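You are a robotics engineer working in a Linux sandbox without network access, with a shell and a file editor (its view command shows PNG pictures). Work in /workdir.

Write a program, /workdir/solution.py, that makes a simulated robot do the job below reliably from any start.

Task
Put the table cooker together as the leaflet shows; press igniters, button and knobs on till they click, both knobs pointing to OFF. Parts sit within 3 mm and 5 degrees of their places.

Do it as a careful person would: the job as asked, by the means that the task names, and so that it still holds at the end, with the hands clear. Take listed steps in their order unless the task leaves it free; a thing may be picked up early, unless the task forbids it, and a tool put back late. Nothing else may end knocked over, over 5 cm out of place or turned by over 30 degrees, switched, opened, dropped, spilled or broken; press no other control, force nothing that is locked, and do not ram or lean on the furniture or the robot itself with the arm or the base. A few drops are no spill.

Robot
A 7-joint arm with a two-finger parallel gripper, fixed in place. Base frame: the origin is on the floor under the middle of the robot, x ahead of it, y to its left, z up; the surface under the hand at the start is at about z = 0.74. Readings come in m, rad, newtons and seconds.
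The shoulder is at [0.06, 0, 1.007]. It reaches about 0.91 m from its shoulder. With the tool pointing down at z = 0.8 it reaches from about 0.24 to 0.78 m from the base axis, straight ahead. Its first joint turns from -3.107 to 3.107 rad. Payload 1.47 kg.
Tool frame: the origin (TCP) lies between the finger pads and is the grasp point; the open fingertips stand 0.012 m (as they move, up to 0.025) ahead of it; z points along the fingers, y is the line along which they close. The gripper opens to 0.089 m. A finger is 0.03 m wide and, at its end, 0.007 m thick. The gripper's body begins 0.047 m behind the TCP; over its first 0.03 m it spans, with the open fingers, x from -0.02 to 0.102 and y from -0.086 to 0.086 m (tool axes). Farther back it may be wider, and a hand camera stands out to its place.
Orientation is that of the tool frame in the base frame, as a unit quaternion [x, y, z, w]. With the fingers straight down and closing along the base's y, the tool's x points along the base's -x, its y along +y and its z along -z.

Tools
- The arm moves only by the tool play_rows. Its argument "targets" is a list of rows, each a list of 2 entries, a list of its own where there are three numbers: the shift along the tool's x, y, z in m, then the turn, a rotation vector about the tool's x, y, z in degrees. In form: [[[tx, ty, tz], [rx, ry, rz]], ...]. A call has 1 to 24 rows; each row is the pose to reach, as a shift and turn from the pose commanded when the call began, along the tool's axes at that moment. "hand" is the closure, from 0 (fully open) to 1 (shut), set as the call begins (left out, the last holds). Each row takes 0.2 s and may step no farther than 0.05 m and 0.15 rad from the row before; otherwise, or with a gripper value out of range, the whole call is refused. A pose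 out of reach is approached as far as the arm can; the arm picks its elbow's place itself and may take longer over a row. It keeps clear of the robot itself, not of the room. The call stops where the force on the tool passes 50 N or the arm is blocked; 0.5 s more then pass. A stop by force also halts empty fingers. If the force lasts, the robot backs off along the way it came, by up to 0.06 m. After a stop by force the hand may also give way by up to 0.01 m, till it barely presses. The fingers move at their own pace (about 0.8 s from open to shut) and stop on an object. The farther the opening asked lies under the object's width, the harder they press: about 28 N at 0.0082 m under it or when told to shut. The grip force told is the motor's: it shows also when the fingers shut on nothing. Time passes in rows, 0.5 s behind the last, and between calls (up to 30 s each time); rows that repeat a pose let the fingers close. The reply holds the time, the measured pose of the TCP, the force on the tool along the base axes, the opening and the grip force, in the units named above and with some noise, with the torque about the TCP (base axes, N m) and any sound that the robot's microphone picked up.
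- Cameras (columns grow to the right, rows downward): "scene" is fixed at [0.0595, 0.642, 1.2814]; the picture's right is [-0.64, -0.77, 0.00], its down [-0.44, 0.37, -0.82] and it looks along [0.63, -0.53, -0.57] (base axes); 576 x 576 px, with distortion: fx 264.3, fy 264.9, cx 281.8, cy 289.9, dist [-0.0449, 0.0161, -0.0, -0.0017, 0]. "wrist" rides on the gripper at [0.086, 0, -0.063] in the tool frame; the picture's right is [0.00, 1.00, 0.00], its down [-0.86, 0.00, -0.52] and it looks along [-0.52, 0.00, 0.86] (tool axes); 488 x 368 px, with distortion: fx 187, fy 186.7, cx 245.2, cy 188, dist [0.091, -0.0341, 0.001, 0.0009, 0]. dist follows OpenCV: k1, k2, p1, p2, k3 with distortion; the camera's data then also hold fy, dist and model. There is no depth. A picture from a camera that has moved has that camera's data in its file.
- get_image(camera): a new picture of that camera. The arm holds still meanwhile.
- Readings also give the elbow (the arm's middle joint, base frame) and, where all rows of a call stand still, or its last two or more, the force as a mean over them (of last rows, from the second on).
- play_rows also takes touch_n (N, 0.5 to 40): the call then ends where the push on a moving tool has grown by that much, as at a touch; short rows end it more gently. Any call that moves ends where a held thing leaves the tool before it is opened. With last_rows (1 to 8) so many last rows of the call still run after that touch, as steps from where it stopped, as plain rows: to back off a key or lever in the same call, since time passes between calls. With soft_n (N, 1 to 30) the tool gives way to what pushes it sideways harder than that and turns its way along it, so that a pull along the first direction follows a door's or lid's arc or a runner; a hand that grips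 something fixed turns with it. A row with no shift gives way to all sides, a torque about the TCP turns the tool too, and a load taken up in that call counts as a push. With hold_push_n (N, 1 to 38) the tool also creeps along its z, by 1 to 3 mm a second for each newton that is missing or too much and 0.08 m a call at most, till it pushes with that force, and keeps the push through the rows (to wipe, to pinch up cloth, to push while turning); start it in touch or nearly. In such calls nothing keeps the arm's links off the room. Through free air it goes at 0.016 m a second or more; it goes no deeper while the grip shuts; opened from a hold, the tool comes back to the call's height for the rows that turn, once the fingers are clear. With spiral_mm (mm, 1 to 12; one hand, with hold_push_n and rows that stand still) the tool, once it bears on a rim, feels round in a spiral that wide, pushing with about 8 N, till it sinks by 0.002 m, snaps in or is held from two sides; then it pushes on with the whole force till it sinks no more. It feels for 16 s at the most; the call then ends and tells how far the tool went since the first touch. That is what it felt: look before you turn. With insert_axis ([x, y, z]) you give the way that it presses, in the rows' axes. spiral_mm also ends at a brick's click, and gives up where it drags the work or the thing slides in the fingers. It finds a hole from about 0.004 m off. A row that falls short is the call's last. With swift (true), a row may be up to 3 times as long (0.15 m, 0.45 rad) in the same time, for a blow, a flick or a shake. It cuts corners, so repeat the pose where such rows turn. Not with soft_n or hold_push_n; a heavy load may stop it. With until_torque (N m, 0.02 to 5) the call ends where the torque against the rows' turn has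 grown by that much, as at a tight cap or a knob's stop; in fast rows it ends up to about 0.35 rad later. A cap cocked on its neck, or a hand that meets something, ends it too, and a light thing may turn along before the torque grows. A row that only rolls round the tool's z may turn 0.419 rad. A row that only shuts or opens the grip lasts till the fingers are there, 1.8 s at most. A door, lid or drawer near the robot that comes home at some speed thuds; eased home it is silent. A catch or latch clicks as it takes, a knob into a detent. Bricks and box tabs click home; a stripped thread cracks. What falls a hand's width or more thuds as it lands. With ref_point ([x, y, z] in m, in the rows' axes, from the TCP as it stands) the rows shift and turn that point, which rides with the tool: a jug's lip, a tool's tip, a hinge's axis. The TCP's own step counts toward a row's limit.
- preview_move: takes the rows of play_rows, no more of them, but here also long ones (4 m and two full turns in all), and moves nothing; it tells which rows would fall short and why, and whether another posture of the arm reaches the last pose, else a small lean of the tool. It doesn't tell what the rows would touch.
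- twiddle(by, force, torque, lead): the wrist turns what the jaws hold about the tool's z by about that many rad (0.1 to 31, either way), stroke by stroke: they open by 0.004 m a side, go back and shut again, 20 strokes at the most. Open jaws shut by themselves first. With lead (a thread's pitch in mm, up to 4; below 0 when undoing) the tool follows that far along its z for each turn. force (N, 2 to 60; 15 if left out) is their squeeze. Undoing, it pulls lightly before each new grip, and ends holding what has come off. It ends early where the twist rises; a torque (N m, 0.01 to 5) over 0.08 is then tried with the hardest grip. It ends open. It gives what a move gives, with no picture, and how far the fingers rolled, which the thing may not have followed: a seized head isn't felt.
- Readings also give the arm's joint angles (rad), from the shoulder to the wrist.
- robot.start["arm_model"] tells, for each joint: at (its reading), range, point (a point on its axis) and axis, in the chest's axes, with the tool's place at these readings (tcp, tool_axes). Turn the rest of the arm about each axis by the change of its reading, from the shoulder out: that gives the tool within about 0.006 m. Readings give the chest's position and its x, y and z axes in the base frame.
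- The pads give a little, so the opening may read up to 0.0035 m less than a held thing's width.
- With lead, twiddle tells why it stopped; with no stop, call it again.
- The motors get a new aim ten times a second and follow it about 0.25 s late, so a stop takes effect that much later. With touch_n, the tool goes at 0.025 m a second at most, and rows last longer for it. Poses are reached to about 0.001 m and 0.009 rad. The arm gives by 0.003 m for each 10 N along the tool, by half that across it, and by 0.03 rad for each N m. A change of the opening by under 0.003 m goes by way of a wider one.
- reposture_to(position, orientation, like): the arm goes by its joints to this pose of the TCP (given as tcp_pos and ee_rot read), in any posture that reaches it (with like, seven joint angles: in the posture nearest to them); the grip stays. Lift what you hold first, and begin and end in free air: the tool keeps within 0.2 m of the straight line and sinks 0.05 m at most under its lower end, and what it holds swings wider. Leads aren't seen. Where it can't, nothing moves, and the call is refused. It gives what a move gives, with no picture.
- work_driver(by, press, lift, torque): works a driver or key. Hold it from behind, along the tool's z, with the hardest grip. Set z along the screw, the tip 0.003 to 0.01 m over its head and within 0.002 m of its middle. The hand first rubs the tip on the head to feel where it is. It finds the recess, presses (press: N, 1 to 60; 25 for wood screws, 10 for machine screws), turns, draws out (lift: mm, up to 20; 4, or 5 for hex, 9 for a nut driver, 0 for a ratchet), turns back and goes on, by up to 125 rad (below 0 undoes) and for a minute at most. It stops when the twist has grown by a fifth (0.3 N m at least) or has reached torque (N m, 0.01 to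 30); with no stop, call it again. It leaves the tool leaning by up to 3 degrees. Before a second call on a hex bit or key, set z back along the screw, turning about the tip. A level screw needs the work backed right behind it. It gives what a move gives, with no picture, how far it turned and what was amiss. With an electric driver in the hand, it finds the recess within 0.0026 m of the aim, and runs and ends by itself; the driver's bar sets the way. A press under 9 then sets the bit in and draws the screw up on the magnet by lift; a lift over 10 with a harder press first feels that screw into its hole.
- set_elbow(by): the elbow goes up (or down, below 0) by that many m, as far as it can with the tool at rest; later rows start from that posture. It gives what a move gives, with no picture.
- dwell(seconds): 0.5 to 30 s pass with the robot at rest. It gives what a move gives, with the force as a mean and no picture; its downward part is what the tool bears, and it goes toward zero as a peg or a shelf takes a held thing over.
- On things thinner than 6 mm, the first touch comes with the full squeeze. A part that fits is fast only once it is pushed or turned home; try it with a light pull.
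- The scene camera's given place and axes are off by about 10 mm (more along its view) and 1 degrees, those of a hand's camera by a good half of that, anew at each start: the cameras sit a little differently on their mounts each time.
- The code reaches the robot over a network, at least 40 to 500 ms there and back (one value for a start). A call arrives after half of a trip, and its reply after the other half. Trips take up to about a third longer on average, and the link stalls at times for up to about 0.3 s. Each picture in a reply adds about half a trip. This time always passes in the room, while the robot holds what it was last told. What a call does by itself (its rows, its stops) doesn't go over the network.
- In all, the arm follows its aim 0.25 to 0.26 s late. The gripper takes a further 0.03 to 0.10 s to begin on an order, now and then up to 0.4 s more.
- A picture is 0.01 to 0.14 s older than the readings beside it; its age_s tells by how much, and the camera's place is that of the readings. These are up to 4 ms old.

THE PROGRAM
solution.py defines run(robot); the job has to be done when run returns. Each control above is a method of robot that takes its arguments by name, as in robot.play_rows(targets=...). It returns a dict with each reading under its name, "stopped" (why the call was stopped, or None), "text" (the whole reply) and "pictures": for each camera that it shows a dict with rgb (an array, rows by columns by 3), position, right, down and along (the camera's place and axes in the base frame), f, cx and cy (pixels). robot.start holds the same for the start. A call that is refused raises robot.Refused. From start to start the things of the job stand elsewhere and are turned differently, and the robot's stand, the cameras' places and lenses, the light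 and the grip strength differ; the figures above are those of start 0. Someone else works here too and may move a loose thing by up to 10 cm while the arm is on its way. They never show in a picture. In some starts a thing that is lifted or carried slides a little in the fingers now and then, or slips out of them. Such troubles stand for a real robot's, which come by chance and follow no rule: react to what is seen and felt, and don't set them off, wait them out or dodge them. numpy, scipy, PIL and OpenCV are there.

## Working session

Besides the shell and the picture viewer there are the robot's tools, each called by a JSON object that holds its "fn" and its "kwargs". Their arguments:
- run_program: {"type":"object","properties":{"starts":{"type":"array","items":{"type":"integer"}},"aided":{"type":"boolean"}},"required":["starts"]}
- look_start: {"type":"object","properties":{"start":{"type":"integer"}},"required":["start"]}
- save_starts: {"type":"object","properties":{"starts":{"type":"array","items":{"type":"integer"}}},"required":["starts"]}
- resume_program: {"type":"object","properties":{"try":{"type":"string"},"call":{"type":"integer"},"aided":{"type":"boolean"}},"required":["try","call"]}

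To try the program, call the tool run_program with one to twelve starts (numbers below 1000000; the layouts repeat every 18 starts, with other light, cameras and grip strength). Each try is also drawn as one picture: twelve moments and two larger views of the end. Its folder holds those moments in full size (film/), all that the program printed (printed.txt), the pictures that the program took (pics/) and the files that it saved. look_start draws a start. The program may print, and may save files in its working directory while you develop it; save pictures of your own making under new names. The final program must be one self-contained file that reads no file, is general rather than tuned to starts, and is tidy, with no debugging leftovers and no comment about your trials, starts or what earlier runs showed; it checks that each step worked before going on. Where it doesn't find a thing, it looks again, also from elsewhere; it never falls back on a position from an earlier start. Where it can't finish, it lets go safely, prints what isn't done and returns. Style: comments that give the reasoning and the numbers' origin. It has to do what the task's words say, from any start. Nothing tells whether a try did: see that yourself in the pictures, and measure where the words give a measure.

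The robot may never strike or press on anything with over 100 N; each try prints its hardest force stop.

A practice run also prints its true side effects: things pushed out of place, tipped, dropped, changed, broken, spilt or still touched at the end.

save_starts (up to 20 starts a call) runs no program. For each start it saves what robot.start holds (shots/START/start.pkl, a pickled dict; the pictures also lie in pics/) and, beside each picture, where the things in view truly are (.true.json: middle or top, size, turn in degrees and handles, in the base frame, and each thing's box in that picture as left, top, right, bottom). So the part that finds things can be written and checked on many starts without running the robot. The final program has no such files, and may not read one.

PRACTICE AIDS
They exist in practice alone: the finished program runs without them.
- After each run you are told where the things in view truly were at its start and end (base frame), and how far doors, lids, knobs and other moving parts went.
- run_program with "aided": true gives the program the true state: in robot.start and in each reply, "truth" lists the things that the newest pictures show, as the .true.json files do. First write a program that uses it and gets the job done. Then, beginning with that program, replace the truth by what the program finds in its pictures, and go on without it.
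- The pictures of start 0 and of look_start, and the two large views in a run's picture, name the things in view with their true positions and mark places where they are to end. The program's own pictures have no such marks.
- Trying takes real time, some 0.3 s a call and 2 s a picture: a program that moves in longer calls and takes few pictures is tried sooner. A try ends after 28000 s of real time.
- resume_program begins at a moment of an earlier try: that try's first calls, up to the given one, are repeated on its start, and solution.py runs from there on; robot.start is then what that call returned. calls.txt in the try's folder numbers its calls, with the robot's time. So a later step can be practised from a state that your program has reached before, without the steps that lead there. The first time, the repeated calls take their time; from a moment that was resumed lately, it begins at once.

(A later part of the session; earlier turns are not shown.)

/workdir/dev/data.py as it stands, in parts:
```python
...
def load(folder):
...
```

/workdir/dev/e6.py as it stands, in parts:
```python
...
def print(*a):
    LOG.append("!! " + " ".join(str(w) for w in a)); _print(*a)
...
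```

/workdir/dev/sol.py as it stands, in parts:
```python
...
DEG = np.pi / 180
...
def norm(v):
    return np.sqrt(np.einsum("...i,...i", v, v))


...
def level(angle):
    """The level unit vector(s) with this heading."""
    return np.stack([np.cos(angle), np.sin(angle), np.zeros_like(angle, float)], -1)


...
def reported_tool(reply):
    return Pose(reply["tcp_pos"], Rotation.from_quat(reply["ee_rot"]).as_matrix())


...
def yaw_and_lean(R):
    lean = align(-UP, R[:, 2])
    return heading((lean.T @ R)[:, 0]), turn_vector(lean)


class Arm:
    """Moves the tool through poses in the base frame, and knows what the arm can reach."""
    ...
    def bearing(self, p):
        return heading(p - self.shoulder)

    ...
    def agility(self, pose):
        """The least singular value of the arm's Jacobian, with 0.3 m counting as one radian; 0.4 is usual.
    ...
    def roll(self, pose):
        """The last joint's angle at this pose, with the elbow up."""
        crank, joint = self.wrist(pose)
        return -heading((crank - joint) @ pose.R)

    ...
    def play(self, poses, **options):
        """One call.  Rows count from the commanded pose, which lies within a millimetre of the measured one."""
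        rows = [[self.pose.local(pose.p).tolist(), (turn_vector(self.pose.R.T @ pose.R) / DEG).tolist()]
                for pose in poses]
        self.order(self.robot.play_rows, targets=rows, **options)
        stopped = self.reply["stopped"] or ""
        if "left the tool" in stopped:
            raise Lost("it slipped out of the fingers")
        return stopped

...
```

{"fn": "run_program", "kwargs": {"starts": [24,29,32,23,26,31], "aided": true}}

```text
start 24: the program ran to its end; ended at 732 s after 289 calls; force stops 0; side effects: none; picture: runs/013_start24/film.png
truly, at the start (base frame, m): table cooker middle [0.455, -0.166, 0.774], turned -90.0 degrees; drip ring middle [0.54, 0.199, 0.754], turned -90.0 degrees; large burner body middle [0.579, 0.038, 0.761], turned -87.0 degrees; large flame crown middle [0.72, 0.194, 0.746], turned -51.0 degrees; large flame cap middle [0.263, 0.069, 0.752], turned -162.0 degrees; pan support middle [0.354, 0.24, 0.769], turned 10.0 degrees; drip ring middle [0.531, -0.571, 0.754], turned 113.0 degrees; small burner body middle [0.751, -0.406, 0.753], turned -150.0 degrees; small flame crown middle [0.286, -0.27, 0.746], turned -98.0 degrees; small flame cap middle [0.272, -0.191, 0.746], turned 53.0 degrees; pan support middle [0.36, -0.531, 0.769], turned -78.0 degrees; igniter middle [0.507, 0.292, 0.745], turned -175.0 degrees; gas knob middle [0.405, 0.098, 0.759], turned -45.0 degrees; igniter middle [0.385, -0.371, 0.758], turned -7.0 degrees; gas knob middle [0.469, -0.375, 0.759], turned 151.0 degrees; spark button middle [0.409, -0.407, 0.755], turned 109.0 degrees
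truly, at the end (base frame, m): table cooker middle [0.455, -0.166, 0.774], turned -90.0 degrees; drip ring middle [0.469, -0.081, 0.795], turned -120.0 degrees; large burner body middle [0.579, 0.038, 0.761], turned -87.0 degrees; large flame crown middle [0.72, 0.194, 0.746], turned -51.0 degrees; large flame cap middle [0.263, 0.069, 0.751], turned -162.0 degrees; drip ring middle [0.531, -0.571, 0.754], turned 113.0 degrees; small burner body middle [0.751, -0.406, 0.753], turned -150.0 degrees; small flame crown middle [0.286, -0.27, 0.746], turned -98.0 degrees; small flame cap middle [0.272, -0.191, 0.746], turned 53.0 degrees; pan support middle [0.36, -0.531, 0.769], turned -78.0 degrees; igniter middle [0.442, -0.251, 0.797], turned -52.0 degrees; gas knob middle [0.405, 0.098, 0.759], turned -45.0 degrees; gas knob middle [0.469, -0.375, 0.759], turned 151.0 degrees; spark button middle [0.409, -0.407, 0.755], turned 109.0 degrees; yellow prep board middle [0.445, -0.481, 0.747], turned -90.0 degrees; table cooker leaflet middle [0.749, -0.146, 0.873], turned -88.0 degrees
right igniter: the fingers met something on their way down
right igniter: the fingers met something on their way down
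No loose igniter is known; looking over the table again.
right drip ring: the arm fell short of its aim
right drip ring: the arm fell short of its aim
right drip ring: the arm fell short of its aim
right drip ring: the arm fell short of its aim
right drip ring: the arm fell short of its aim
right drip ring: the arm fell short of its aim
right drip ring: the arm fell short of its aim
right drip ring: the arm fell short of its aim
right drip ring: the arm fell short of its aim
right drip ring: the arm fell short of its aim
Stopping: 10 attempts at the right drip ring have failed
Not done: right drip ring, large burner body, small burner body, large flame crown, small flame crown, large flame cap, small flame cap, left pan support, right pan support, left gas knob, right gas knob, spark button.
calls 289 time 731.8 1302 cpu 336

start 29: the program ran to its end; ended at 711 s after 264 calls; force stops 0; side effects: none; picture: runs/013_start29/film.png
truly, at the start (base frame, m): table cooker middle [0.505, 0.234, 0.774], turned -90.0 degrees; drip ring middle [0.626, 0.605, 0.754], turned 124.0 degrees; large burner body middle [0.648, 0.482, 0.761], turned -106.0 degrees; large flame crown middle [0.553, 0.464, 0.754], turned -90.0 degrees; large flame cap middle [0.467, 0.464, 0.754], turned -90.0 degrees; pan support middle [0.401, 0.7, 0.765], turned 162.0 degrees; drip ring middle [0.675, -0.166, 0.754], turned -26.0 degrees; small burner body middle [0.598, -0.041, 0.761], turned 13.0 degrees; small flame crown middle [0.329, 0.196, 0.746], turned -167.0 degrees; small flame cap middle [0.54, -0.034, 0.754], turned 97.0 degrees; pan support middle [0.441, -0.15, 0.769], turned 177.0 degrees; igniter middle [0.525, 0.69, 0.745], turned -5.0 degrees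; gas knob middle [0.322, 0.357, 0.751], turned -78.0 degrees; igniter middle [0.637, -0.068, 0.758], turned -95.0 degrees; gas knob middle [0.333, -0.188, 0.759], turned -120.0 degrees; spark button middle [0.343, 0.275, 0.747], turned 118.0 degrees
truly, at the end (base frame, m): table cooker middle [0.505, 0.234, 0.774], turned -90.0 degrees; drip ring middle [0.626, 0.605, 0.754], turned 124.0 degrees; large burner body middle [0.648, 0.482, 0.761], turned -106.0 degrees; large flame crown middle [0.553, 0.464, 0.754], turned -90.0 degrees; large flame cap middle [0.467, 0.464, 0.754], turned -90.0 degrees; pan support middle [0.401, 0.7, 0.765], turned 162.0 degrees; drip ring middle [0.675, -0.166, 0.754], turned -26.0 degrees; small burner body middle [0.598, -0.041, 0.761], turned 13.0 degrees; small flame crown middle [0.329, 0.196, 0.746], turned -167.0 degrees; small flame cap middle [0.54, -0.034, 0.754], turned 97.0 degrees; pan support middle [0.441, -0.15, 0.769], turned 177.0 degrees; igniter middle [0.511, 0.096, 0.805], turned -127.0 degrees; gas knob middle [0.322, 0.357, 0.751], turned -78.0 degrees; igniter middle [0.491, 0.319, 0.797], turned -96.0 degrees; gas knob middle [0.333, -0.188, 0.759], turned -120.0 degrees; spark button middle [0.343, 0.275, 0.747], turned 118.0 degrees
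No loose igniter is known; looking over the table again.
right igniter: it slipped out of the fingers
No loose igniter is known; looking over the table again.
No loose igniter is known; looking over the table again.
No loose igniter is known; looking over the table again.
Stopping: no loose igniter is to be found
Not done: right igniter, left drip ring, right drip ring, large burner body, small burner body, large flame crown, small flame crown, large flame cap, small flame cap, left pan support, right pan support, left gas knob, right gas knob, spark button.
calls 264 time 711.0 1510 cpu 626

start 32: the program ran to its end; ended at 317 s after 176 calls; force stops 0; side effects: none; picture: runs/013_start32/film.png
truly, at the start (base frame, m): table cooker middle [0.455, 0.134, 0.774], turned -90.0 degrees; drip ring middle [0.54, 0.499, 0.754], turned -90.0 degrees; large burner body middle [0.683, 0.392, 0.753], turned -27.0 degrees; large flame crown middle [0.663, 0.516, 0.746], turned 71.0 degrees; large flame cap middle [0.49, 0.363, 0.754], turned -25.0 degrees; pan support middle [0.31, 0.582, 0.765], turned -153.0 degrees; drip ring middle [0.62, -0.28, 0.753], turned 95.0 degrees; small burner body middle [0.689, -0.171, 0.753], turned -105.0 degrees; small flame crown middle [0.369, -0.173, 0.754], turned 36.0 degrees; small flame cap middle [0.57, -0.122, 0.754], turned 28.0 degrees; pan support middle [0.392, -0.297, 0.769], turned -83.0 degrees; igniter middle [0.28, 0.11, 0.75], turned 112.0 degrees; gas knob middle [0.571, 0.39, 0.759], turned 64.0 degrees; gas knob middle [0.275, -0.041, 0.756], turned -12.0 degrees; spark button middle [0.325, -0.089, 0.755], turned 14.0 degrees; green prep board middle [0.445, 0.449, 0.747], turned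 -90.0 degrees
truly, at the end (base frame, m): table cooker middle [0.455, 0.134, 0.774], turned -90.0 degrees; drip ring middle [0.469, 0.22, 0.795], turned -105.0 degrees; large burner body middle [0.759, 0.401, 0.753], turned -31.0 degrees; large flame crown middle [0.663, 0.516, 0.746], turned 71.0 degrees; large flame cap middle [0.49, 0.363, 0.754], turned -25.0 degrees; pan support middle [0.31, 0.582, 0.765], turned -153.0 degrees; drip ring middle [0.47, 0.049, 0.795], turned 126.0 degrees; small flame crown middle [0.369, -0.173, 0.754], turned 36.0 degrees; small flame cap middle [0.57, -0.122, 0.754], turned 28.0 degrees; pan support middle [0.392, -0.297, 0.769], turned -83.0 degrees; gas knob middle [0.571, 0.39, 0.759], turned 64.0 degrees; gas knob middle [0.275, -0.041, 0.756], turned -12.0 degrees; spark button middle [0.325, -0.089, 0.755], turned 14.0 degrees; green prep board middle [0.445, 0.449, 0.747], turned -90.0 degrees; table cooker leaflet middle [0.754, 0.114, 0.873], turned -85.0 degrees
large burner body: the fingers closed to 0 mm instead of 42 mm
large burner body: the arm fell short of its aim
large burner body: there is no clear way for the arm
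large burner body: the arm fell short of its aim
large burner body: there is no clear way for the arm
large burner body: there is no clear way for the arm
large burner body: there is no clear way for the arm
large burner body: there is no clear way for the arm
large burner body: there is no clear way for the arm
large burner body: there is no clear way for the arm
Stopping: 10 attempts at the large burner body have failed
Not done: large burner body, small burner body, large flame crown, small flame crown, large flame cap, small flame cap, left pan support, right pan support, left gas knob, right gas knob, spark button.
calls 176 time 316.9 646 cpu 118

start 23: the program ran to its end; ended at 598 s after 400 calls; force stops 0; side effects: none; picture: runs/013_start23/film.png
truly, at the start (base frame, m): table cooker middle [0.505, 0.134, 0.774], turned -90.0 degrees; drip ring middle [0.567, 0.607, 0.752], turned 164.0 degrees; large burner body middle [0.609, 0.408, 0.761], turned -60.0 degrees; large flame crown middle [0.353, 0.57, 0.754], turned -2.0 degrees; large flame cap middle [0.623, 0.485, 0.754], turned -178.0 degrees; pan support middle [0.341, 0.422, 0.769], turned -51.0 degrees; drip ring middle [0.68, -0.232, 0.753], turned 75.0 degrees; small burner body middle [0.543, -0.122, 0.761], turned 129.0 degrees; small flame crown middle [0.562, -0.29, 0.754], turned 21.0 degrees; small flame cap middle [0.467, -0.096, 0.754], turned -90.0 degrees; pan support middle [0.444, -0.314, 0.765], turned 85.0 degrees; igniter middle [0.36, 0.163, 0.75], turned 78.0 degrees; gas knob middle [0.315, 0.214, 0.751], turned 111.0 degrees; igniter middle [0.576, -0.212, 0.758], turned 57.0 degrees; gas knob middle [0.322, 0.08, 0.751], turned -127.0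 degrees; spark button middle [0.357, -0.004, 0.747], turned 166.0 degrees
truly, at the end (base frame, m): table cooker middle [0.505, 0.134, 0.774], turned -90.0 degrees; drip ring middle [0.519, 0.218, 0.795], turned 103.0 degrees; large burner body middle [0.52, 0.219, 0.799], turned -61.0 degrees; large flame crown middle [0.521, 0.219, 0.814], turned -32.0 degrees; large flame cap middle [0.52, 0.219, 0.82], turned 167.0 degrees; pan support middle [0.521, 0.219, 0.813], turned -90.0 degrees; drip ring middle [0.519, 0.05, 0.795], turned 120.0 degrees; small burner body middle [0.519, 0.049, 0.799], turned 144.0 degrees; small flame crown middle [0.519, 0.048, 0.814], turned 52.0 degrees; small flame cap middle [0.519, 0.047, 0.82], turned -75.0 degrees; pan support middle [0.519, 0.05, 0.813], turned 90.0 degrees; gas knob middle [0.416, 0.219, 0.811], turned -90.0 degrees; gas knob middle [0.416, 0.049, 0.811], turned -91.0 degrees; spark button middle [0.416, 0.134, 0.808], turned -180.0 degrees; table cooker leaflet middle [0.775, 0.213, 0.873], turned -92.0 degrees; yellow prep board middle [0.495, -0.181, 0.747], turned -90.0 degrees
The cooker is assembled.
calls 400 time 598.0 1112 cpu 121

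start 26: the program ran to its end; ended at 800 s after 413 calls; force stops 0; side effects: none; picture: runs/013_start26/film.png
truly, at the start (base frame, m): table cooker middle [0.455, 0.134, 0.774], turned -90.0 degrees; drip ring middle [0.54, 0.499, 0.754], turned -90.0 degrees; large burner body middle [0.701, 0.423, 0.753], turned -53.0 degrees; large flame crown middle [0.503, 0.364, 0.754], turned -90.0 degrees; large flame cap middle [0.584, 0.349, 0.754], turned 88.0 degrees; pan support middle [0.336, 0.587, 0.765], turned -9.0 degrees; drip ring middle [0.588, -0.238, 0.754], turned -144.0 degrees; small burner body middle [0.534, -0.083, 0.761], turned 33.0 degrees; small flame crown middle [0.29, 0.097, 0.746], turned -152.0 degrees; small flame cap middle [0.258, -0.204, 0.747], turned -159.0 degrees; pan support middle [0.397, -0.319, 0.765], turned 95.0 degrees; gas knob middle [0.297, 0.239, 0.751], turned 114.0 degrees; igniter middle [0.261, -0.139, 0.75], turned -160.0 degrees; gas knob middle [0.355, -0.107, 0.759], turned 145.0 degrees; spark button middle [0.601, -0.109, 0.755], turned 113.0 degrees; yellow prep board middle [0.445, -0.181, 0.747], turned -90.0 degrees
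truly, at the end (base frame, m): table cooker middle [0.455, 0.134, 0.774], turned -90.0 degrees; drip ring middle [0.469, 0.049, 0.795], turned -135.0 degrees; large burner body middle [0.469, 0.219, 0.799], turned -95.0 degrees; large flame crown middle [0.469, 0.219, 0.814], turned -106.0 degrees; large flame cap middle [0.47, 0.219, 0.82], turned 87.0 degrees; pan support middle [0.471, 0.219, 0.813], turned -90.0 degrees; drip ring middle [0.47, 0.218, 0.795], turned -86.0 degrees; small burner body middle [0.47, 0.049, 0.799], turned 48.0 degrees; small flame crown middle [0.47, 0.049, 0.814], turned -166.0 degrees; small flame cap middle [0.469, 0.05, 0.82], turned -158.0 degrees; pan support middle [0.47, 0.048, 0.813], turned 180.0 degrees; gas knob middle [0.366, 0.219, 0.811], turned -91.0 degrees; gas knob middle [0.365, 0.049, 0.811], turned -90.0 degrees; spark button middle [0.366, 0.134, 0.808], turned 168.0 degrees; table cooker leaflet middle [0.742, 0.127, 0.873], turned -88.0 degrees; yellow prep board middle [0.445, -0.181, 0.747], turned -90.0 degrees
spark button: the spark button was no longer where it had been seen
The cooker is assembled.
calls 413 time 799.5 1323 cpu 133

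start 31: the program ran to its end; ended at 292 s after 133 calls; force stops 0; side effects: none; picture: runs/013_start31/film.png
truly, at the start (base frame, m): table cooker middle [0.505, 0.234, 0.774], turned -90.0 degrees; drip ring middle [0.644, 0.639, 0.754], turned -51.0 degrees; large burner body middle [0.659, 0.499, 0.761], turned 154.0 degrees; large flame crown middle [0.553, 0.464, 0.754], turned -90.0 degrees; large flame cap middle [0.467, 0.464, 0.754], turned -90.0 degrees; pan support middle [0.387, 0.632, 0.769], turned 151.0 degrees; drip ring middle [0.661, -0.2, 0.752], turned -131.0 degrees; small burner body middle [0.632, -0.078, 0.761], turned -89.0 degrees; small flame crown middle [0.76, -0.056, 0.746], turned -140.0 degrees; small flame cap middle [0.325, 0.078, 0.746], turned -37.0 degrees; pan support middle [0.427, -0.153, 0.769], turned -94.0 degrees; gas knob middle [0.307, 0.359, 0.751], turned -179.0 degrees; igniter middle [0.314, -0.19, 0.75], turned 178.0 degrees; gas knob middle [0.348, 0.188, 0.751], turned 66.0 degrees; spark button middle [0.328, 0.238, 0.747], turned -74.0 degrees; yellow prep board middle [0.495, -0.081, 0.747], turned -90.0 degrees
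truly, at the end (base frame, m): table cooker middle [0.505, 0.234, 0.774], turned -90.0 degrees; drip ring middle [0.521, 0.32, 0.795], turned -48.0 degrees; large burner body middle [0.659, 0.499, 0.761], turned 154.0 degrees; large flame crown middle [0.553, 0.464, 0.754], turned -90.0 degrees; large flame cap middle [0.467, 0.464, 0.754], turned -90.0 degrees; pan support middle [0.387, 0.632, 0.769], turned 151.0 degrees; drip ring middle [0.661, -0.2, 0.752], turned -131.0 degrees; small burner body middle [0.632, -0.078, 0.761], turned -89.0 degrees; small flame crown middle [0.76, -0.056, 0.746], turned -140.0 degrees; small flame cap middle [0.325, 0.078, 0.746], turned -37.0 degrees; pan support middle [0.427, -0.153, 0.769], turned -94.0 degrees; gas knob middle [0.307, 0.359, 0.751], turned -179.0 degrees; igniter middle [0.491, 0.149, 0.797], turned -152.0 degrees; gas knob middle [0.348, 0.188, 0.751], turned 66.0 degrees; spark button middle [0.328, 0.238, 0.747], turned -74.0 degrees; yellow prep board middle [0.495, -0.081, 0.747], turned -90.0 degrees
right drip ring: the arm fell short of its aim
right drip ring: the arm fell short of its aim
right drip ring: the arm fell short of its aim
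right drip ring: the arm fell short of its aim
right drip ring: the arm fell short of its aim
right drip ring: the arm fell short of its aim
right drip ring: the arm fell short of its aim
right drip ring: the arm fell short of its aim
right drip ring: the arm fell short of its aim
right drip ring: the arm fell short of its aim
Stopping: 10 attempts at the right drip ring have failed
Not done: right drip ring, large burner body, small burner body, large flame crown, small flame crown, large flame cap, small flame cap, left pan support, right pan support, left gas knob, right gas knob, spark button.
calls 133 time 292.3 613 cpu 140
```

```bash
cd /workdir/dev; cat > st.py <<'E'
import pickle,sys,numpy as np
np.set_printoptions(precision=2,suppress=True,linewidth=200)
d=pickle.load(open(f'/workdir/runs/{sys.argv[1]}/rec.pkl','rb'))
for c,name,n,kw,r in d['states']:
    if int(sys.argv[2])<=c<=int(sys.argv[3]):
        print(c,name[:8],n,{k:(round(v,2) if isinstance(v,float) else v) for k,v in kw.items() if k not in('camera','insert_axis')} or '',r['time_s'],np.round(r['tcp_pos'],4).tolist() if r['tcp_pos'] is not None else '',np.array(r['joint angles']) if r['joint angles'] is not None else '',r['ft_force'],(r['stopped'] or '')[:50],r['heard'] or '')
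E
tail -32 ../runs/013_start31/log.txt | cut -c1-220 | head -16; python3 st.py 013_start31 112 133
```

```text
[123 p31 t223] short: ched as far as the arm can: row 12 (row 12: joint 1, 6 at its end (1 is at the shoulder); short by 0.024 m and 0.087 rad) joints a
!! right drip ring: the arm fell short of its aim
[123 p31 t223] right drip ring direct R 0.69 tilt 7 lean 7 0 roll 0.4 -0.0 [0.519 0.149 0.789]
[124 p31 t230] short: oached as far as the arm can: row 1 (row 1: joint 1, 6 at its end (1 is at the shoulder); short by 0.01 m and 0.052 rad) joints al
!! right drip ring: the arm fell short of its aim
[124 p31 t230] right drip ring direct R 0.69 tilt 7 lean 7 0 roll -0.5 -0.1 [0.519 0.149 0.789]
[125 p31 t236] short: oached as far as the arm can: row 1 (row 1: joint 1, 6 at its end (1 is at the shoulder); short by 0.012 m and 0.07 rad) joints al
!! right drip ring: the arm fell short of its aim
[125 p31 t236] right drip ring direct R 0.69 tilt 7 lean 7 0 roll 0.9 -0.0 [0.519 0.149 0.789]
[126 p31 t244] short: pproached as far as the arm can: row 2 (row 2: joint 1 at its end (1 is at the shoulder); short by 0.011 m and 0.105 rad) joints a
!! right drip ring: the arm fell short of its aim
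[126 p31 t244] right drip ring direct R 0.69 tilt 7 lean 7 0 roll -1.1 -0.1 [0.519 0.149 0.789]
[127 p31 t251] short: oached as far as the arm can: row 1 (row 1: joint 1, 6 at its end (1 is at the shoulder); short by 0.004 m and 0.035 rad) joints a
!! right drip ring: the arm fell short of its aim
[127 p31 t251] right drip ring direct R 0.69 tilt 7 lean 7 0 roll 1.5 -0.0 [0.519 0.149 0.789]
[128 p31 t259] short: pproached as far as the arm can: row 2 (row 2: joint 1 at its end (1 is at the shoulder); short by 0.004 m and 0.052 rad) joints a
112 get_imag 0  None   None  
113 play_row 2  203.1 [0.5386, 0.2766, 0.8364] [-2.24 -0.42  2.69  2.49 -0.28 -0.58  0.34] [0.4, 0.1, 0.0]  
114 play_row 1  203.9 [0.5372, 0.2769, 0.8361] [-2.24 -0.41  2.68  2.5  -0.28 -0.58  0.33] [0.2, 0.9, -0.5]  
115 play_row 1  204.7 [0.5379, 0.2757, 0.837] [-2.24 -0.41  2.69  2.49 -0.28 -0.58  0.34] [-0.1, 0.3, -0.5]  
116 play_row 1  205.5 [0.5372, 0.2768, 0.8355] [-2.24 -0.42  2.68  2.49 -0.28 -0.58  0.34] [-0.7, -0.2, -0.3]  
117 play_row 1  206.3 [0.5379, 0.2759, 0.8369] [-2.24 -0.41  2.68  2.49 -0.29 -0.58  0.34] [0.9, -0.9, -0.7]  
118 play_row 6 {'touch_n': 3} 208.1 [0.5384, 0.2763, 0.8291] [-2.24 -0.45  2.69  2.48 -0.28 -0.6   0.34] [-0.2, 0.5, -0.6]  
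119 play_row 1 {'hand': 0.65} 209.1 [0.5384, 0.2763, 0.829] [-2.24 -0.45  2.69  2.48 -0.28 -0.6   0.34] [0.4, -0.3, 0.8]  
120 play_row 3  210.3 [0.538, 0.2766, 0.8431] [-2.23 -0.39  2.67  2.5  -0.29 -0.56  0.34] [-0.6, -0.2, -0.5]  
121 play_row 2  211.3 [0.5381, 0.2756, 0.8841] [-2.2  -0.25  2.63  2.51 -0.33 -0.44  0.33] [0.3, 0.2, 0.7]  
122 get_imag 0  None   None  
123 play_row 15 {'hand': 0.59} 222.6 [0.6471, -0.0771, 0.8455] [-3.06 -1.44  1.51  0.57 -1.52 -1.63  2.76] [-0.6, 1.1, 0.0]  
124 play_row 9 {'hand': 0.59} 229.8 [0.6446, -0.0849, 0.8435] [-3.05 -1.45  1.51  0.6  -1.52 -1.63  2.78] [-0.2, 0.1, -0.2]  
125 play_row 7 {'hand': 0.59} 236.5 [0.644, -0.0874, 0.8438] [-3.08 -1.45  1.51  0.56 -1.52 -1.64  2.78] [-0.6, -0.1, 0.3]  
126 play_row 13 {'hand': 0.59} 244.0 [0.6394, -0.0972, 0.8425] [-3.05 -1.45  1.5   0.63 -1.53 -1.64  2.82] [0.5, -0.7, 0.2]  
127 play_row 12 {'hand': 0.59} 251.0 [0.638, -0.1001, 0.8426] [-3.06 -1.45  1.5   0.65 -1.53 -1.65  2.75] [0.2, -0.3, 0.2]  
128 play_row 17 {'hand': 0.59} 259.1 [0.6348, -0.1086, 0.8418] [-3.06 -1.42  1.6   0.65 -1.65 -1.61  2.9 ] [0.8, 1.4, -0.3]  
129 play_row 17 {'hand': 0.59} 266.8 [0.6323, -0.1165, 0.8406] [-3.06 -1.46  1.48  0.69 -1.51 -1.66  2.71] [0.6, -0.1, 0.7]  
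130 play_row 21 {'hand': 0.59} 274.5 [0.63, -0.1226, 0.8406] [-3.06 -1.47  1.45  0.7  -1.52 -1.65  2.97] [-0.5, -0.2, -0.5]  
131 play_row 22 {'hand': 0.59} 283.1 [0.6271, -0.1353, 0.8387] [-3.07 -1.47  1.48  0.75 -1.51 -1.65  2.59] [0.4, -0.1, -0.4]  
132 play_row 24 {'hand': 0.59} 291.3 [0.628, -0.1407, 0.8384] [-3.07 -1.49  1.43  0.74 -1.49 -1.66  2.76] [-0.1, 0.2, 1.0]  
133 play_row 8  292.3 [0.6263, -0.1398, 0.8665] [-3.06 -1.41  1.49  0.76 -1.58 -1.66  2.75] [-0.1, 0.6, 0.0]  
```

```bash
cd /workdir/dev; cat ../runs/013_start24/log.txt | cut -c1-200 | head -60; tail -28 ../runs/013_start32/log.txt | cut -c1-200 | head -20;  cat ../runs/013_start29/log.txt | cut -c1-200 | tail -32
```

```text
[41 p18 t114] fallen [([0.385, -0.371, 0.758], 0, -56, np.float64(0.65))]
[41 p18 t114] left igniter direct R 0.53 tilt 0 lean 0 0 roll 0.5 -0.2 [ 0.441 -0.08   0.786]
[44 p19 t124] hover [-0.2 -0.1 -0. ] 0 0.65 0.66 3
[50 p19 t132] grip 10.3 10.2 [-0.2 -0.   0.3] [-0.5, 0.1, -0.8]
[55 p20 t140] in hand [0.78 0.59] [-0.6 -0.   0. ] [-0.5 -1.  -0. ] 0.6
[55 p20 t140] cooker [ 0.2 -0.5  0. ] [[0.92 0.48]]
[56 p20 t142] over [-0.3  0.2  0.1] [ 0.  -0.1  0.2]
[57 p20 t144] touch 8.7 drop 0.0 False
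[58 p20 t149] spiral [ 0.2 -0.3 -0.4] True stopped in row 4: it sank and bears again, or is held from t
[62 p21 t154] seated [-0.5  0.1  0. ] [-0.1  0.   0. ] [0.9  0.93] 
[70 p24 t168] fallen [([0.507, 0.292, 0.745], 90, 91, np.float64(0.55))]
[70 p24 t168] right igniter halt R 0.58 tilt 90 lean 10 10 roll 2.1 0.0 [ 0.319 -0.406  0.753]
[72 p25 t180] hover [ 0. -0. -0.] 90 0.55 0.55 3
[80 p25 t191] grip 10.5 10.2 [ 0.5  0.3 -0.5] [-0.6, 0.2, 0.1]
[84 p26 t200] in hand [0.71 0.56] [-0.4  0.1  0.1] [0.  2.1 0.2] 0.6
[86 p26 t206] set down -0.0 0
[95 p29 t221] fallen [([0.313, -0.399, 0.753], 90, 121, np.float64(0.51))]
[95 p29 t221] right igniter halt R 0.52 tilt 90 lean 64 26 roll 2.1 0.7 [ 0.368 -0.325  0.8  ]
[97 p30 t246] hover [0. 0. 0.] 90 0.51 0.55 3
[100 p30 t252] short by [ -0.5  -1.7 -14.6] stopped in row 5: the force on the tool changed by as much as was asked; the commanded pose now lies on the row's line, as far along as the tool got
[107 p32 t267] short: ched as far as the arm can: row 10 (row 10: joint 6, 7 at its end (1 is at the shoulder); short by 0.013 m and 0.105 rad) joints a
[109 p32 t269] short: oached as far as the arm can: row 1 (row 1: joint 6, 7 at its end (1 is at the shoulder); short by 0.013 m and 0.07 rad) joints al
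[111 p32 t272] short: oached as far as the arm can: row 2 (row 2: joint 6, 7 at its end (1 is at the shoulder); short by 0.015 m and 0.087 rad) joints a
[113 p32 t274] short: oached as far as the arm can: row 1 (row 1: joint 6, 7 at its end (1 is at the shoulder); short by 0.025 m and 0.07 rad) joints al
[115 p32 t276] short: oached as far as the arm can: row 1 (row 1: joint 6, 7 at its end (1 is at the shoulder); short by 0.023 m and 0.07 rad) joints al
[117 p32 t278] short: oached as far as the arm can: row 1 (row 1: joint 6, 7 at its end (1 is at the shoulder); short by 0.012 m and 0.052 rad) joints a
[119 p32 t280] short: oached as far as the arm can: row 1 (row 1: joint 6, 7 at its end (1 is at the shoulder); short by 0.028 m and 0.052 rad) joints a
[121 p32 t282] short: oached as far as the arm can: row 1 (row 1: joint 6, 7 at its end (1 is at the shoulder); short by 0.036 m and 0.07 rad) joints al
[123 p32 t285] short: oached as far as the arm can: row 1 (row 1: joint 6, 7 at its end (1 is at the shoulder); short by 0.019 m and 0.07 rad) joints al
!! right igniter: the fingers met something on their way down
[130 p34 t306] short: ched as far as the arm can: row 10 (row 10: joint 6, 7 at its end (1 is at the shoulder); short by 0.007 m and 0.087 rad) joints a
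[133 p35 t309] fallen [([0.313, -0.399, 0.753], 90, 121, np.float64(0.51))]
[133 p35 t309] right igniter halt R 0.52 tilt 90 lean 56 34 roll 0.1 0.7 [ 0.368 -0.325  0.8  ]
[136 p36 t333] hover [-0.1 -0.1 -0. ] 90 0.51 0.47 3
[138 p36 t337] short by [ 1.8  0.7 -6.4] stopped in row 8: the force on the tool changed by as much as was asked; the commanded pose now lies on the row's line, as far along as the tool got
[140 p36 t340] short: oached as far as the arm can: row 1 (row 1: joint 5, 7 at its end (1 is at the shoulder); short by 0.004 m and 0.087 rad) joints a
[142 p36 t352] short: roached as far as the arm can: row 19 (row 19: joint 7 at its end (1 is at the shoulder); short by 0.0 m and 0.105 rad) joints all
!! right igniter: the fingers met something on their way down
!! No loose igniter is known; looking over the table again.
[179 p51 t466] fallen []
[186 p54 t488] fallen []
[192 p57 t505] fallen [([0.313, -0.399, 0.753], 90, 126, np.float64(0.48))]
[192 p57 t505] right igniter halt R 0.52 tilt 90 lean 64 26 roll -1.9 0.4 [ 0.368 -0.325  0.8  ]
[194 p58 t523] hover [-0.4 -0.3 -0. ] 90 0.48 0.52 3
[199 p58 t531] grip 10.3 10.2 [ 0.2  0.3 -0.5] [0.4, 0.4, 1.0]
[204 p59 t540] in hand [0.47 0.17] [0.4 0.1 0.3] [ 0.2 -1.5 -0.1] 0.5
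[206 p59 t547] set down 0.5 0.0015
[209 p59 t550] short: oached as far as the arm can: row 2 (row 2: joint 5, 6 at its end (1 is at the shoulder); short by 0.015 m and 0.0 rad) joints all
[210 p59 t555] short: ched as far as the arm can: row 16 (row 16: joint 6, 7 at its end (1 is at the shoulder); short by 0.002 m and 0.105 rad) joints a
[212 p59 t557] short: oached as far as the arm can: row 1 (row 1: joint 6, 7 at its end (1 is at the shoulder); short by 0.01 m and 0.07 rad) joints all
[214 p59 t559] short: oached as far as the arm can: row 3 (row 3: joint 6, 7 at its end (1 is at the shoulder); short by 0.007 m and 0.105 rad) joints a
[216 p59 t562] short: oached as far as the arm can: row 1 (row 1: joint 6, 7 at its end (1 is at the shoulder); short by 0.017 m and 0.052 rad) joints a
[218 p59 t564] short: oached as far as the arm can: row 1 (row 1: joint 6, 7 at its end (1 is at the shoulder); short by 0.019 m and 0.07 rad) joints al
[220 p59 t566] short: oached as far as the arm can: row 1 (row 1: joint 6, 7 at its end (1 is at the shoulder); short by 0.007 m and 0.052 rad) joints a
[222 p59 t568] short: oached as far as the arm can: row 1 (row 1: joint 6, 7 at its end (1 is at the shoulder); short by 0.025 m and 0.052 rad) joints a
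[224 p59 t570] short: oached as far as the arm can: row 1 (row 1: joint 6, 7 at its end (1 is at the shoulder); short by 0.028 m and 0.052 rad) joints a
[226 p59 t572] short: oached as far as the arm can: row 1 (row 1: joint 6, 7 at its end (1 is at the shoulder); short by 0.009 m and 0.052 rad) joints a
[232 p61 t582] fallen [([0.367, -0.325, 0.81], 0, -77, np.float64(0.73))]
[232 p61 t582] right igniter direct R 0.49 tilt 0 lean 0 0 roll -0.0 -0.6 [ 0.442 -0.25   0.786]
[235 p62 t594] hover [-0.   0.   0.1] 0 0.73 0.77 3
[158 p36 t272] short: pproached as far as the arm can: row 1 (row 1: joint 1 at its end (1 is at the shoulder); short by 0.02 m and 0.07 rad) joints all
[160 p36 t274] short: pproached as far as the arm can: row 1 (row 1: joint 1 at its end (1 is at the shoulder); short by 0.021 m and 0.052 rad) joints a
[162 p36 t276] short: pproached as far as the arm can: row 1 (row 1: joint 1 at its end (1 is at the shoulder); short by 0.014 m and 0.07 rad) joints al
[164 p36 t278] short: pproached as far as the arm can: row 1 (row 1: joint 1 at its end (1 is at the shoulder); short by 0.03 m and 0.07 rad) joints all
!! large burner body: the fingers closed to 0 mm instead of 42 mm
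[164 p36 t278] large burner body direct R 0.86 tilt 0 lean 40 40 roll 0.8 -0.6 [0.469 0.22  0.786]
[166 p36 t288] short: pproached as far as the arm can: row 3 (row 3: joint 1 at its end (1 is at the shoulder); short by 0.029 m and 0.035 rad) joints a
!! large burner body: the arm fell short of its aim
[166 p36 t288] large burner body direct R 0.86 tilt 0 lean 40 40 roll -2.3 0.2 [0.469 0.22  0.786]
!! large burner body: there is no clear way for the arm
[167 p36 t290] large burner body direct R 0.86 tilt 0 lean 40 40 roll 0.8 -0.6 [0.469 0.22  0.786]
[169 p36 t294] short: pproached as far as the arm can: row 1 (row 1: joint 1 at its end (1 is at the shoulder); short by 0.021 m and 0.035 rad) joints a
!! large burner body: the arm fell short of its aim
[169 p36 t294] large burner body direct R 0.86 tilt 0 lean 40 40 roll -2.3 0.2 [0.469 0.22  0.786]
!! large burner body: there is no clear way for the arm
[170 p36 t296] large burner body direct R 0.86 tilt 0 lean 64 64 roll 1.3 -0.5 [0.469 0.22  0.786]
!! large burner body: there is no clear way for the arm
[171 p36 t300] large burner body direct R 0.86 tilt 0 lean 40 40 roll 0.8 -0.6 [0.469 0.22  0.786]
!! large burner body: there is no clear way for the arm
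[172 p36 t303] large burner body direct R 0.86 tilt 0 lean 40 40 roll -2.3 0.2 [0.469 0.22  0.786]
[54 p20 t129] spiral [ 0.6 -0.3 -0.3] True stopped in row 4: it sank and bears again, or is held from t
[58 p21 t132] seated [ 0.5 -0.6  0. ] [ 0.  0. -0.] [0.9 0.9] 
!! No loose igniter is known; looking over the table again.
[83 p33 t197] fallen [([0.723, -0.196, 0.765], 90, -109, np.float64(0.29))]
[89 p36 t217] fallen [([0.691, -0.112, 0.773], 28, 150, np.float64(0.27))]
[96 p39 t236] fallen [([0.525, 0.688, 0.75], 96, 90, np.float64(0.58))]
[96 p39 t236] right igniter halt R 0.86 tilt 96 lean 48 54 roll -1.0 -2.5 [ 0.55  -0.105  0.753]
[98 p40 t246] hover [ 0.3  1.1 -2.7] 91 0.58 0.47 3
[102 p40 t252] grip 9.8 10.2 [-0.2 -0.3 -0.4] [0.1, -0.5, 0.2]
[106 p40 t262] stop: stopped in row 19: the held thing left the tool; the commanded pose is now the measured one
!! right igniter: it slipped out of the fingers
[106 p40 t262] lost at [0.523 0.052 0.825] 0.0001
[114 p43 t275] fallen [([0.516, 0.091, 0.81], 0, -69, np.float64(0.3))]
[121 p46 t298] fallen []
[129 p49 t321] fallen []
!! No loose igniter is known; looking over the table again.
[154 p61 t393] fallen []
[160 p64 t409] fallen []
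[166 p67 t427] fallen []
[173 p70 t449] fallen [([0.431, 0.763, 0.752], 28, 150, np.float64(0.28))]
!! No loose igniter is known; looking over the table again.
[197 p82 t522] fallen []
[203 p85 t540] fallen []
[211 p88 t563] fallen []
[219 p91 t585] fallen []
!! No loose igniter is known; looking over the table again.
[244 p103 t656] fallen []
[250 p106 t672] fallen []
[257 p109 t689] fallen []
[263 p112 t705] fallen []
!! Stopping: no loose igniter is to be found
!! Not done: right igniter, left drip ring, right drip ring, large burner body, small burner body, large flame crown, small flame crown, large flame cap, small flame cap, left pan support, right pan s
```

```bash
cd /workdir/dev; cat > st2.py <<'E'
from data import *
import sys
np.set_printoptions(precision=1,suppress=True,linewidth=200)
d=pickle.load(open(f'/workdir/runs/{sys.argv[1]}/rec.pkl','rb'))
class Rb: start=d['start']
arm=Arm(Rb); last=np.zeros(7); t0=0
for c,name,n,kw,r in d['states']:
    if r['joint angles'] is None: continue
    q=np.array(r['joint angles']); p=reported_tool(r)
    if int(sys.argv[2])<=c<=int(sys.argv[3]) and (np.abs(q-last).max()>0.3 or name!='play_rows'):
        yaw,lean=yaw_and_lean(p.R); b=arm.bearing(p.p)
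        print(c,name[:8],n,'dt%.0f'%(r['time_s']-t0),'R%.2f z%.2f b%.1f'%(norm((p.p-arm.shoulder)[:2]),p.p[2],b),'out%.0f side%.0f'%(-lean@level(b+np.pi/2)/DEG,lean@level(b)/DEG),'roll%.1f ag%.2f'%(arm.roll(p),arm.agility(p)),q)
    last=q; t0=r['time_s']
E
python3 st2.py 013_start31 0 123; python3 st2.py 013_start32 100 150
```

```text
1 play_row 11 dt4 R0.51 z0.96 b0.5 out0 side-0 roll2.6 ag0.39 [-1.5 -1.2  1.3  1.8  1.2  1.7  1.9]
3 set_elbo 0 dt3 R0.52 z0.96 b0.5 out-0 side-0 roll2.6 ag0.39 [-2.4 -0.2  2.9  1.9  0.   1.1  2.6]
4 play_row 14 dt3 R0.51 z0.94 b0.6 out-4 side-25 roll1.8 ag0.29 [-1.8 -0.3  2.6  1.8 -0.3  1.2  2. ]
6 play_row 17 dt4 R0.48 z0.95 b0.4 out8 side18 roll0.4 ag0.19 [-1.8  0.1  2.1  2.2  0.4  0.9  0.1]
8 play_row 13 dt3 R0.43 z0.94 b0.4 out25 side18 roll-0.8 ag0.28 [-1.8  0.6  2.1  2.6 -0.2  0.4 -0.6]
10 set_elbo 0 dt2 R0.43 z0.94 b0.4 out25 side17 roll-0.8 ag0.28 [-2.2  0.4  2.6  2.6  0.3  0.5 -1. ]
11 play_row 13 dt3 R0.45 z0.95 b0.5 out20 side0 roll-1.6 ag0.35 [-2.1  0.3  2.6  2.5 -0.2  0.6 -1.4]
13 play_row 13 dt3 R0.51 z0.96 b0.5 out-0 side0 roll-2.6 ag0.39 [-2.  -0.2  2.5  1.9  0.1  1.1 -2.7]
15 play_row 24 dt11 R0.78 z0.89 b0.7 out29 side3 roll-0.1 ag0.27 [-2.  -1.   2.3  1.2  1.   0.8 -0.6]
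18 set_elbo 0 dt2 R0.79 z0.89 b0.7 out30 side0 roll0.0 ag0.26 [-2.2 -0.9  2.8  1.2  0.4  0.6 -0.2]
19 play_row 5 dt2 R0.68 z0.91 b0.9 out15 side-0 roll0.0 ag0.32 [-1.9 -0.6  2.6  1.5  0.4  0.8 -0.2]
21 play_row 6 dt2 R0.63 z0.91 b1.1 out15 side0 roll-0.0 ag0.37 [-1.6 -0.5  2.6  1.8  0.3  0.7 -0.2]
23 play_row 6 dt2 R0.45 z0.91 b1.0 out15 side-0 roll-0.0 ag0.34 [-1.5  0.2  2.5  2.5 -0.2  0.6  0.2]
25 play_row 6 dt2 R0.30 z0.91 b0.7 out15 side0 roll-0.0 ag0.45 [-2.   0.8  2.6  2.9 -0.6  0.8  0.4]
27 set_elbo 0 dt1 R0.30 z0.91 b0.7 out15 side0 roll-0.0 ag0.45 [-2.2  0.8  2.9  2.9 -0.3  0.7  0.2]
28 play_row 8 dt2 R0.21 z0.93 b0.2 out0 side0 roll0.0 ag0.42 [-2.4  1.1  2.7  2.9 -0.4  1.3  0.4]
30 set_elbo 0 dt1 R0.21 z0.93 b0.2 out0 side-0 roll0.0 ag0.42 [-2.8  1.   3.   2.9 -0.1  1.3  0.1]
31 play_row 9 dt2 R0.28 z0.91 b-0.4 out15 side0 roll-0.0 ag0.40 [-2.8  1.2  2.4  2.9 -0.9  1.1  0.7]
33 set_elbo 0 dt1 R0.28 z0.91 b-0.4 out15 side-0 roll-0.0 ag0.40 [-3.   1.   2.6  2.9 -0.7  1.   0.5]
34 play_row 6 dt2 R0.43 z0.91 b-0.2 out15 side0 roll-0.0 ag0.35 [-2.3  0.4  2.1  2.5 -0.6  0.7  0.5]
36 set_elbo 0 dt2 R0.43 z0.91 b-0.2 out15 side0 roll-0.0 ag0.35 [-2.6  0.3  2.4  2.5 -0.3  0.6  0.2]
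37 play_row 6 dt2 R0.61 z0.91 b-0.2 out15 side0 roll0.0 ag0.38 [-2.7 -0.5  2.4  1.8  0.5  0.7 -0.3]
39 set_elbo 0 dt31 R0.61 z0.91 b-0.2 out15 side-0 roll0.0 ag0.38 [-2.8 -0.4  2.5  1.8  0.4  0.7 -0.2]
40 play_row 22 dt5 R0.57 z0.82 b1.0 out0 side0 roll-1.1 ag0.37 [-1.8 -0.6  2.7  1.8  0.3  0.9 -1.3]
42 play_row 10 dt3 R0.54 z0.83 b1.0 out-0 side-0 roll-0.0 ag0.39 [-1.5 -0.5  2.4  1.9  0.4  0.9 -0.3]
44 set_elbo 0 dt1 R0.54 z0.83 b1.0 out-0 side-0 roll-0.0 ag0.39 [-1.6 -0.5  2.6  1.9  0.3  0.9 -0.2]
45 play_row 10 dt3 R0.58 z0.82 b1.0 out-0 side0 roll1.1 ag0.37 [-1.5 -0.7  2.4  1.7  0.5  0.9  0.7]
47 set_elbo 0 dt6 R0.58 z0.82 b1.0 out-0 side0 roll1.1 ag0.37 [-1.9 -0.5  2.8  1.8  0.2  0.9  0.9]
48 play_row 11 dt3 R0.59 z0.84 b1.0 out0 side-0 roll-0.1 ag0.36 [-1.7 -0.6  2.6  1.7  0.3  0.9 -0.3]
57 play_row 14 dt4 R0.54 z0.85 b0.6 out0 side0 roll0.6 ag0.39 [-1.7 -0.5  2.3  1.9  0.5  0.9  0.3]
68 set_elbo 0 dt2 R0.54 z0.87 b0.6 out0 side-0 roll0.6 ag0.39 [-2.3 -0.3  2.9  1.9  0.1  0.9  0.6]
69 play_row 15 dt4 R0.31 z0.81 b-0.7 out-0 side-0 roll-1.1 ag0.38 [-2.8  0.5  2.   2.8 -0.8  0.8 -0.5]
71 set_elbo 0 dt1 R0.31 z0.81 b-0.7 out-0 side-0 roll-1.1 ag0.38 [-2.9  0.4  2.1  2.8 -0.6  0.7 -0.7]
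72 play_row 10 dt3 R0.27 z0.83 b-0.6 out0 side0 roll-0.0 ag0.45 [-2.9  0.8  2.1  2.9 -0.9  0.9  0.6]
74 set_elbo 0 dt1 R0.27 z0.82 b-0.6 out0 side-0 roll-0.0 ag0.45 [-3.   0.6  2.2  2.9 -0.7  0.8  0.5]
75 play_row 10 dt3 R0.31 z0.81 b-0.6 out-0 side0 roll1.1 ag0.39 [-2.8  0.5  2.1  2.8 -0.6  0.7  1.6]
77 set_elbo 0 dt8 R0.31 z0.81 b-0.6 out-0 side0 roll1.1 ag0.39 [-2.9  0.4  2.2  2.8 -0.5  0.7  1.5]
78 play_row 11 dt3 R0.32 z0.83 b-0.6 out0 side0 roll-0.1 ag0.42 [-2.7  0.6  1.9  2.7 -0.8  0.9  0.5]
87 set_elbo 0 dt1 R0.32 z0.83 b-0.6 out0 side-0 roll-0.1 ag0.42 [-3.   0.4  2.3  2.7 -0.4  0.7  0.2]
88 play_row 17 dt4 R0.45 z0.85 b0.3 out0 side0 roll0.3 ag0.44 [-2.1 -0.1  2.5  2.3  0.1  0.8  0.2]
100 play_row 13 dt6 R0.84 z0.84 b0.8 out46 side-12 roll0.5 ag0.25 [-2.1 -1.2  2.7  1.1  0.1  0.2  0.4]
109 play_row 10 dt3 R0.55 z0.85 b0.5 out48 side-1 roll0.0 ag0.21 [-2.2 -0.4  2.7  2.5 -0.2 -0.6  0.3]
123 play_row 15 dt11 R0.59 z0.85 b-0.1 out6 side2 roll-0.0 ag0.37 [-3.1 -1.4  1.5  0.6 -1.5 -1.6  2.8]
102 play_row 13 dt3 R0.47 z0.85 b0.4 out-0 side-0 roll-0.1 ag0.44 [ 0.1  0.2  0.3  2.2 -0.1  0.8 -0.1]
111 play_row 14 dt10 R0.63 z0.83 b-0.5 out-7 side-2 roll0.0 ag0.25 [-0.5  0.8 -0.1  1.3  0.   1.2 -0. ]
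119 play_row 19 dt5 R0.41 z0.85 b0.0 out0 side0 roll0.0 ag0.40 [-0.1 -0.   0.1  2.4  0.   0.7 -0. ]
131 play_row 16 dt6 R0.74 z0.84 b0.6 out14 side-15 roll0.9 ag0.22 [ 0.5  1.   0.3  1.1 -0.6  1.   1.2]
142 play_row 24 dt6 R0.64 z0.86 b0.5 out37 side26 roll-1.0 ag0.39 [ 2.6 -0.7 -2.2  2.1  0.2  0.1 -1.1]
144 set_elbo 0 dt1 R0.64 z0.86 b0.5 out37 side26 roll-1.0 ag0.39 [ 2.9 -0.6 -2.4  2.   0.9  0.2 -1.6]
145 play_row 11 dt3 R0.63 z0.90 b0.6 out15 side-0 roll-0.0 ag0.37 [ 3.1 -0.5 -2.4  1.7 -0.5  0.8  0.3]
147 set_elbo 0 dt1 R0.63 z0.90 b0.6 out15 side-0 roll-0.0 ag0.37 [ 3.1 -0.5 -2.4  1.7 -0.5  0.8  0.3]
148 play_row 16 dt3 R0.67 z0.87 b0.7 out24 side-28 roll1.1 ag0.35 [ 3.1 -1.4 -1.5  1.7 -2.1  1.7  1.7]
149 set_elbo 0 dt1 R0.67 z0.87 b0.7 out24 side-29 roll1.1 ag0.35 [ 3.1 -1.4 -1.6  1.6 -2.   1.7  1.7]
```

```bash
cd /workdir/dev; ls; wc -l src/*; ls ../runs | tail -20
```

```text
cam0.py
crop.py
d10_6.npy
d10_9.npy
data.py
e1.py
e2.py
e2lib.py
e3.py
e4.py
e5.py
e6.py
e7.py
ed.py
fit1.py
fit2.py
held.py
lib0.py
mk.py
ov.py
rec.py
sheet.py
short.py
sol.py
src
src_bak3
st.py
st2.py
t1.py
t10.py
t11.py
t12.py
t13.py
t14.py
t15.py
t2.py
t3.py
t4.py
t5.py
t6.pkl
t6.py
t7.py
t8.py
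t9.py
v1.py
v2.py
v3.py
w1.py
w2.py
w3.py
w4.py
w5.py
w6.py
w7.py
w8.py
   279 src/a_geom.py
   187 src/b_models.py
   263 src/c_camera.py
   186 src/d_arm.py
   198 src/e_table.py
   113 src/f_cooker.py
   159 src/g_parts.py
   211 src/h_grips.py
   476 src/i_job.py
  2072 total
010_start7
011_start2
012_start1
012_start11
012_start12
012_start13
012_start14
012_start15
012_start16
012_start17
012_start5
012_start6
012_start8
012_start9
013_start23
013_start24
013_start26
013_start29
013_start31
013_start32
```

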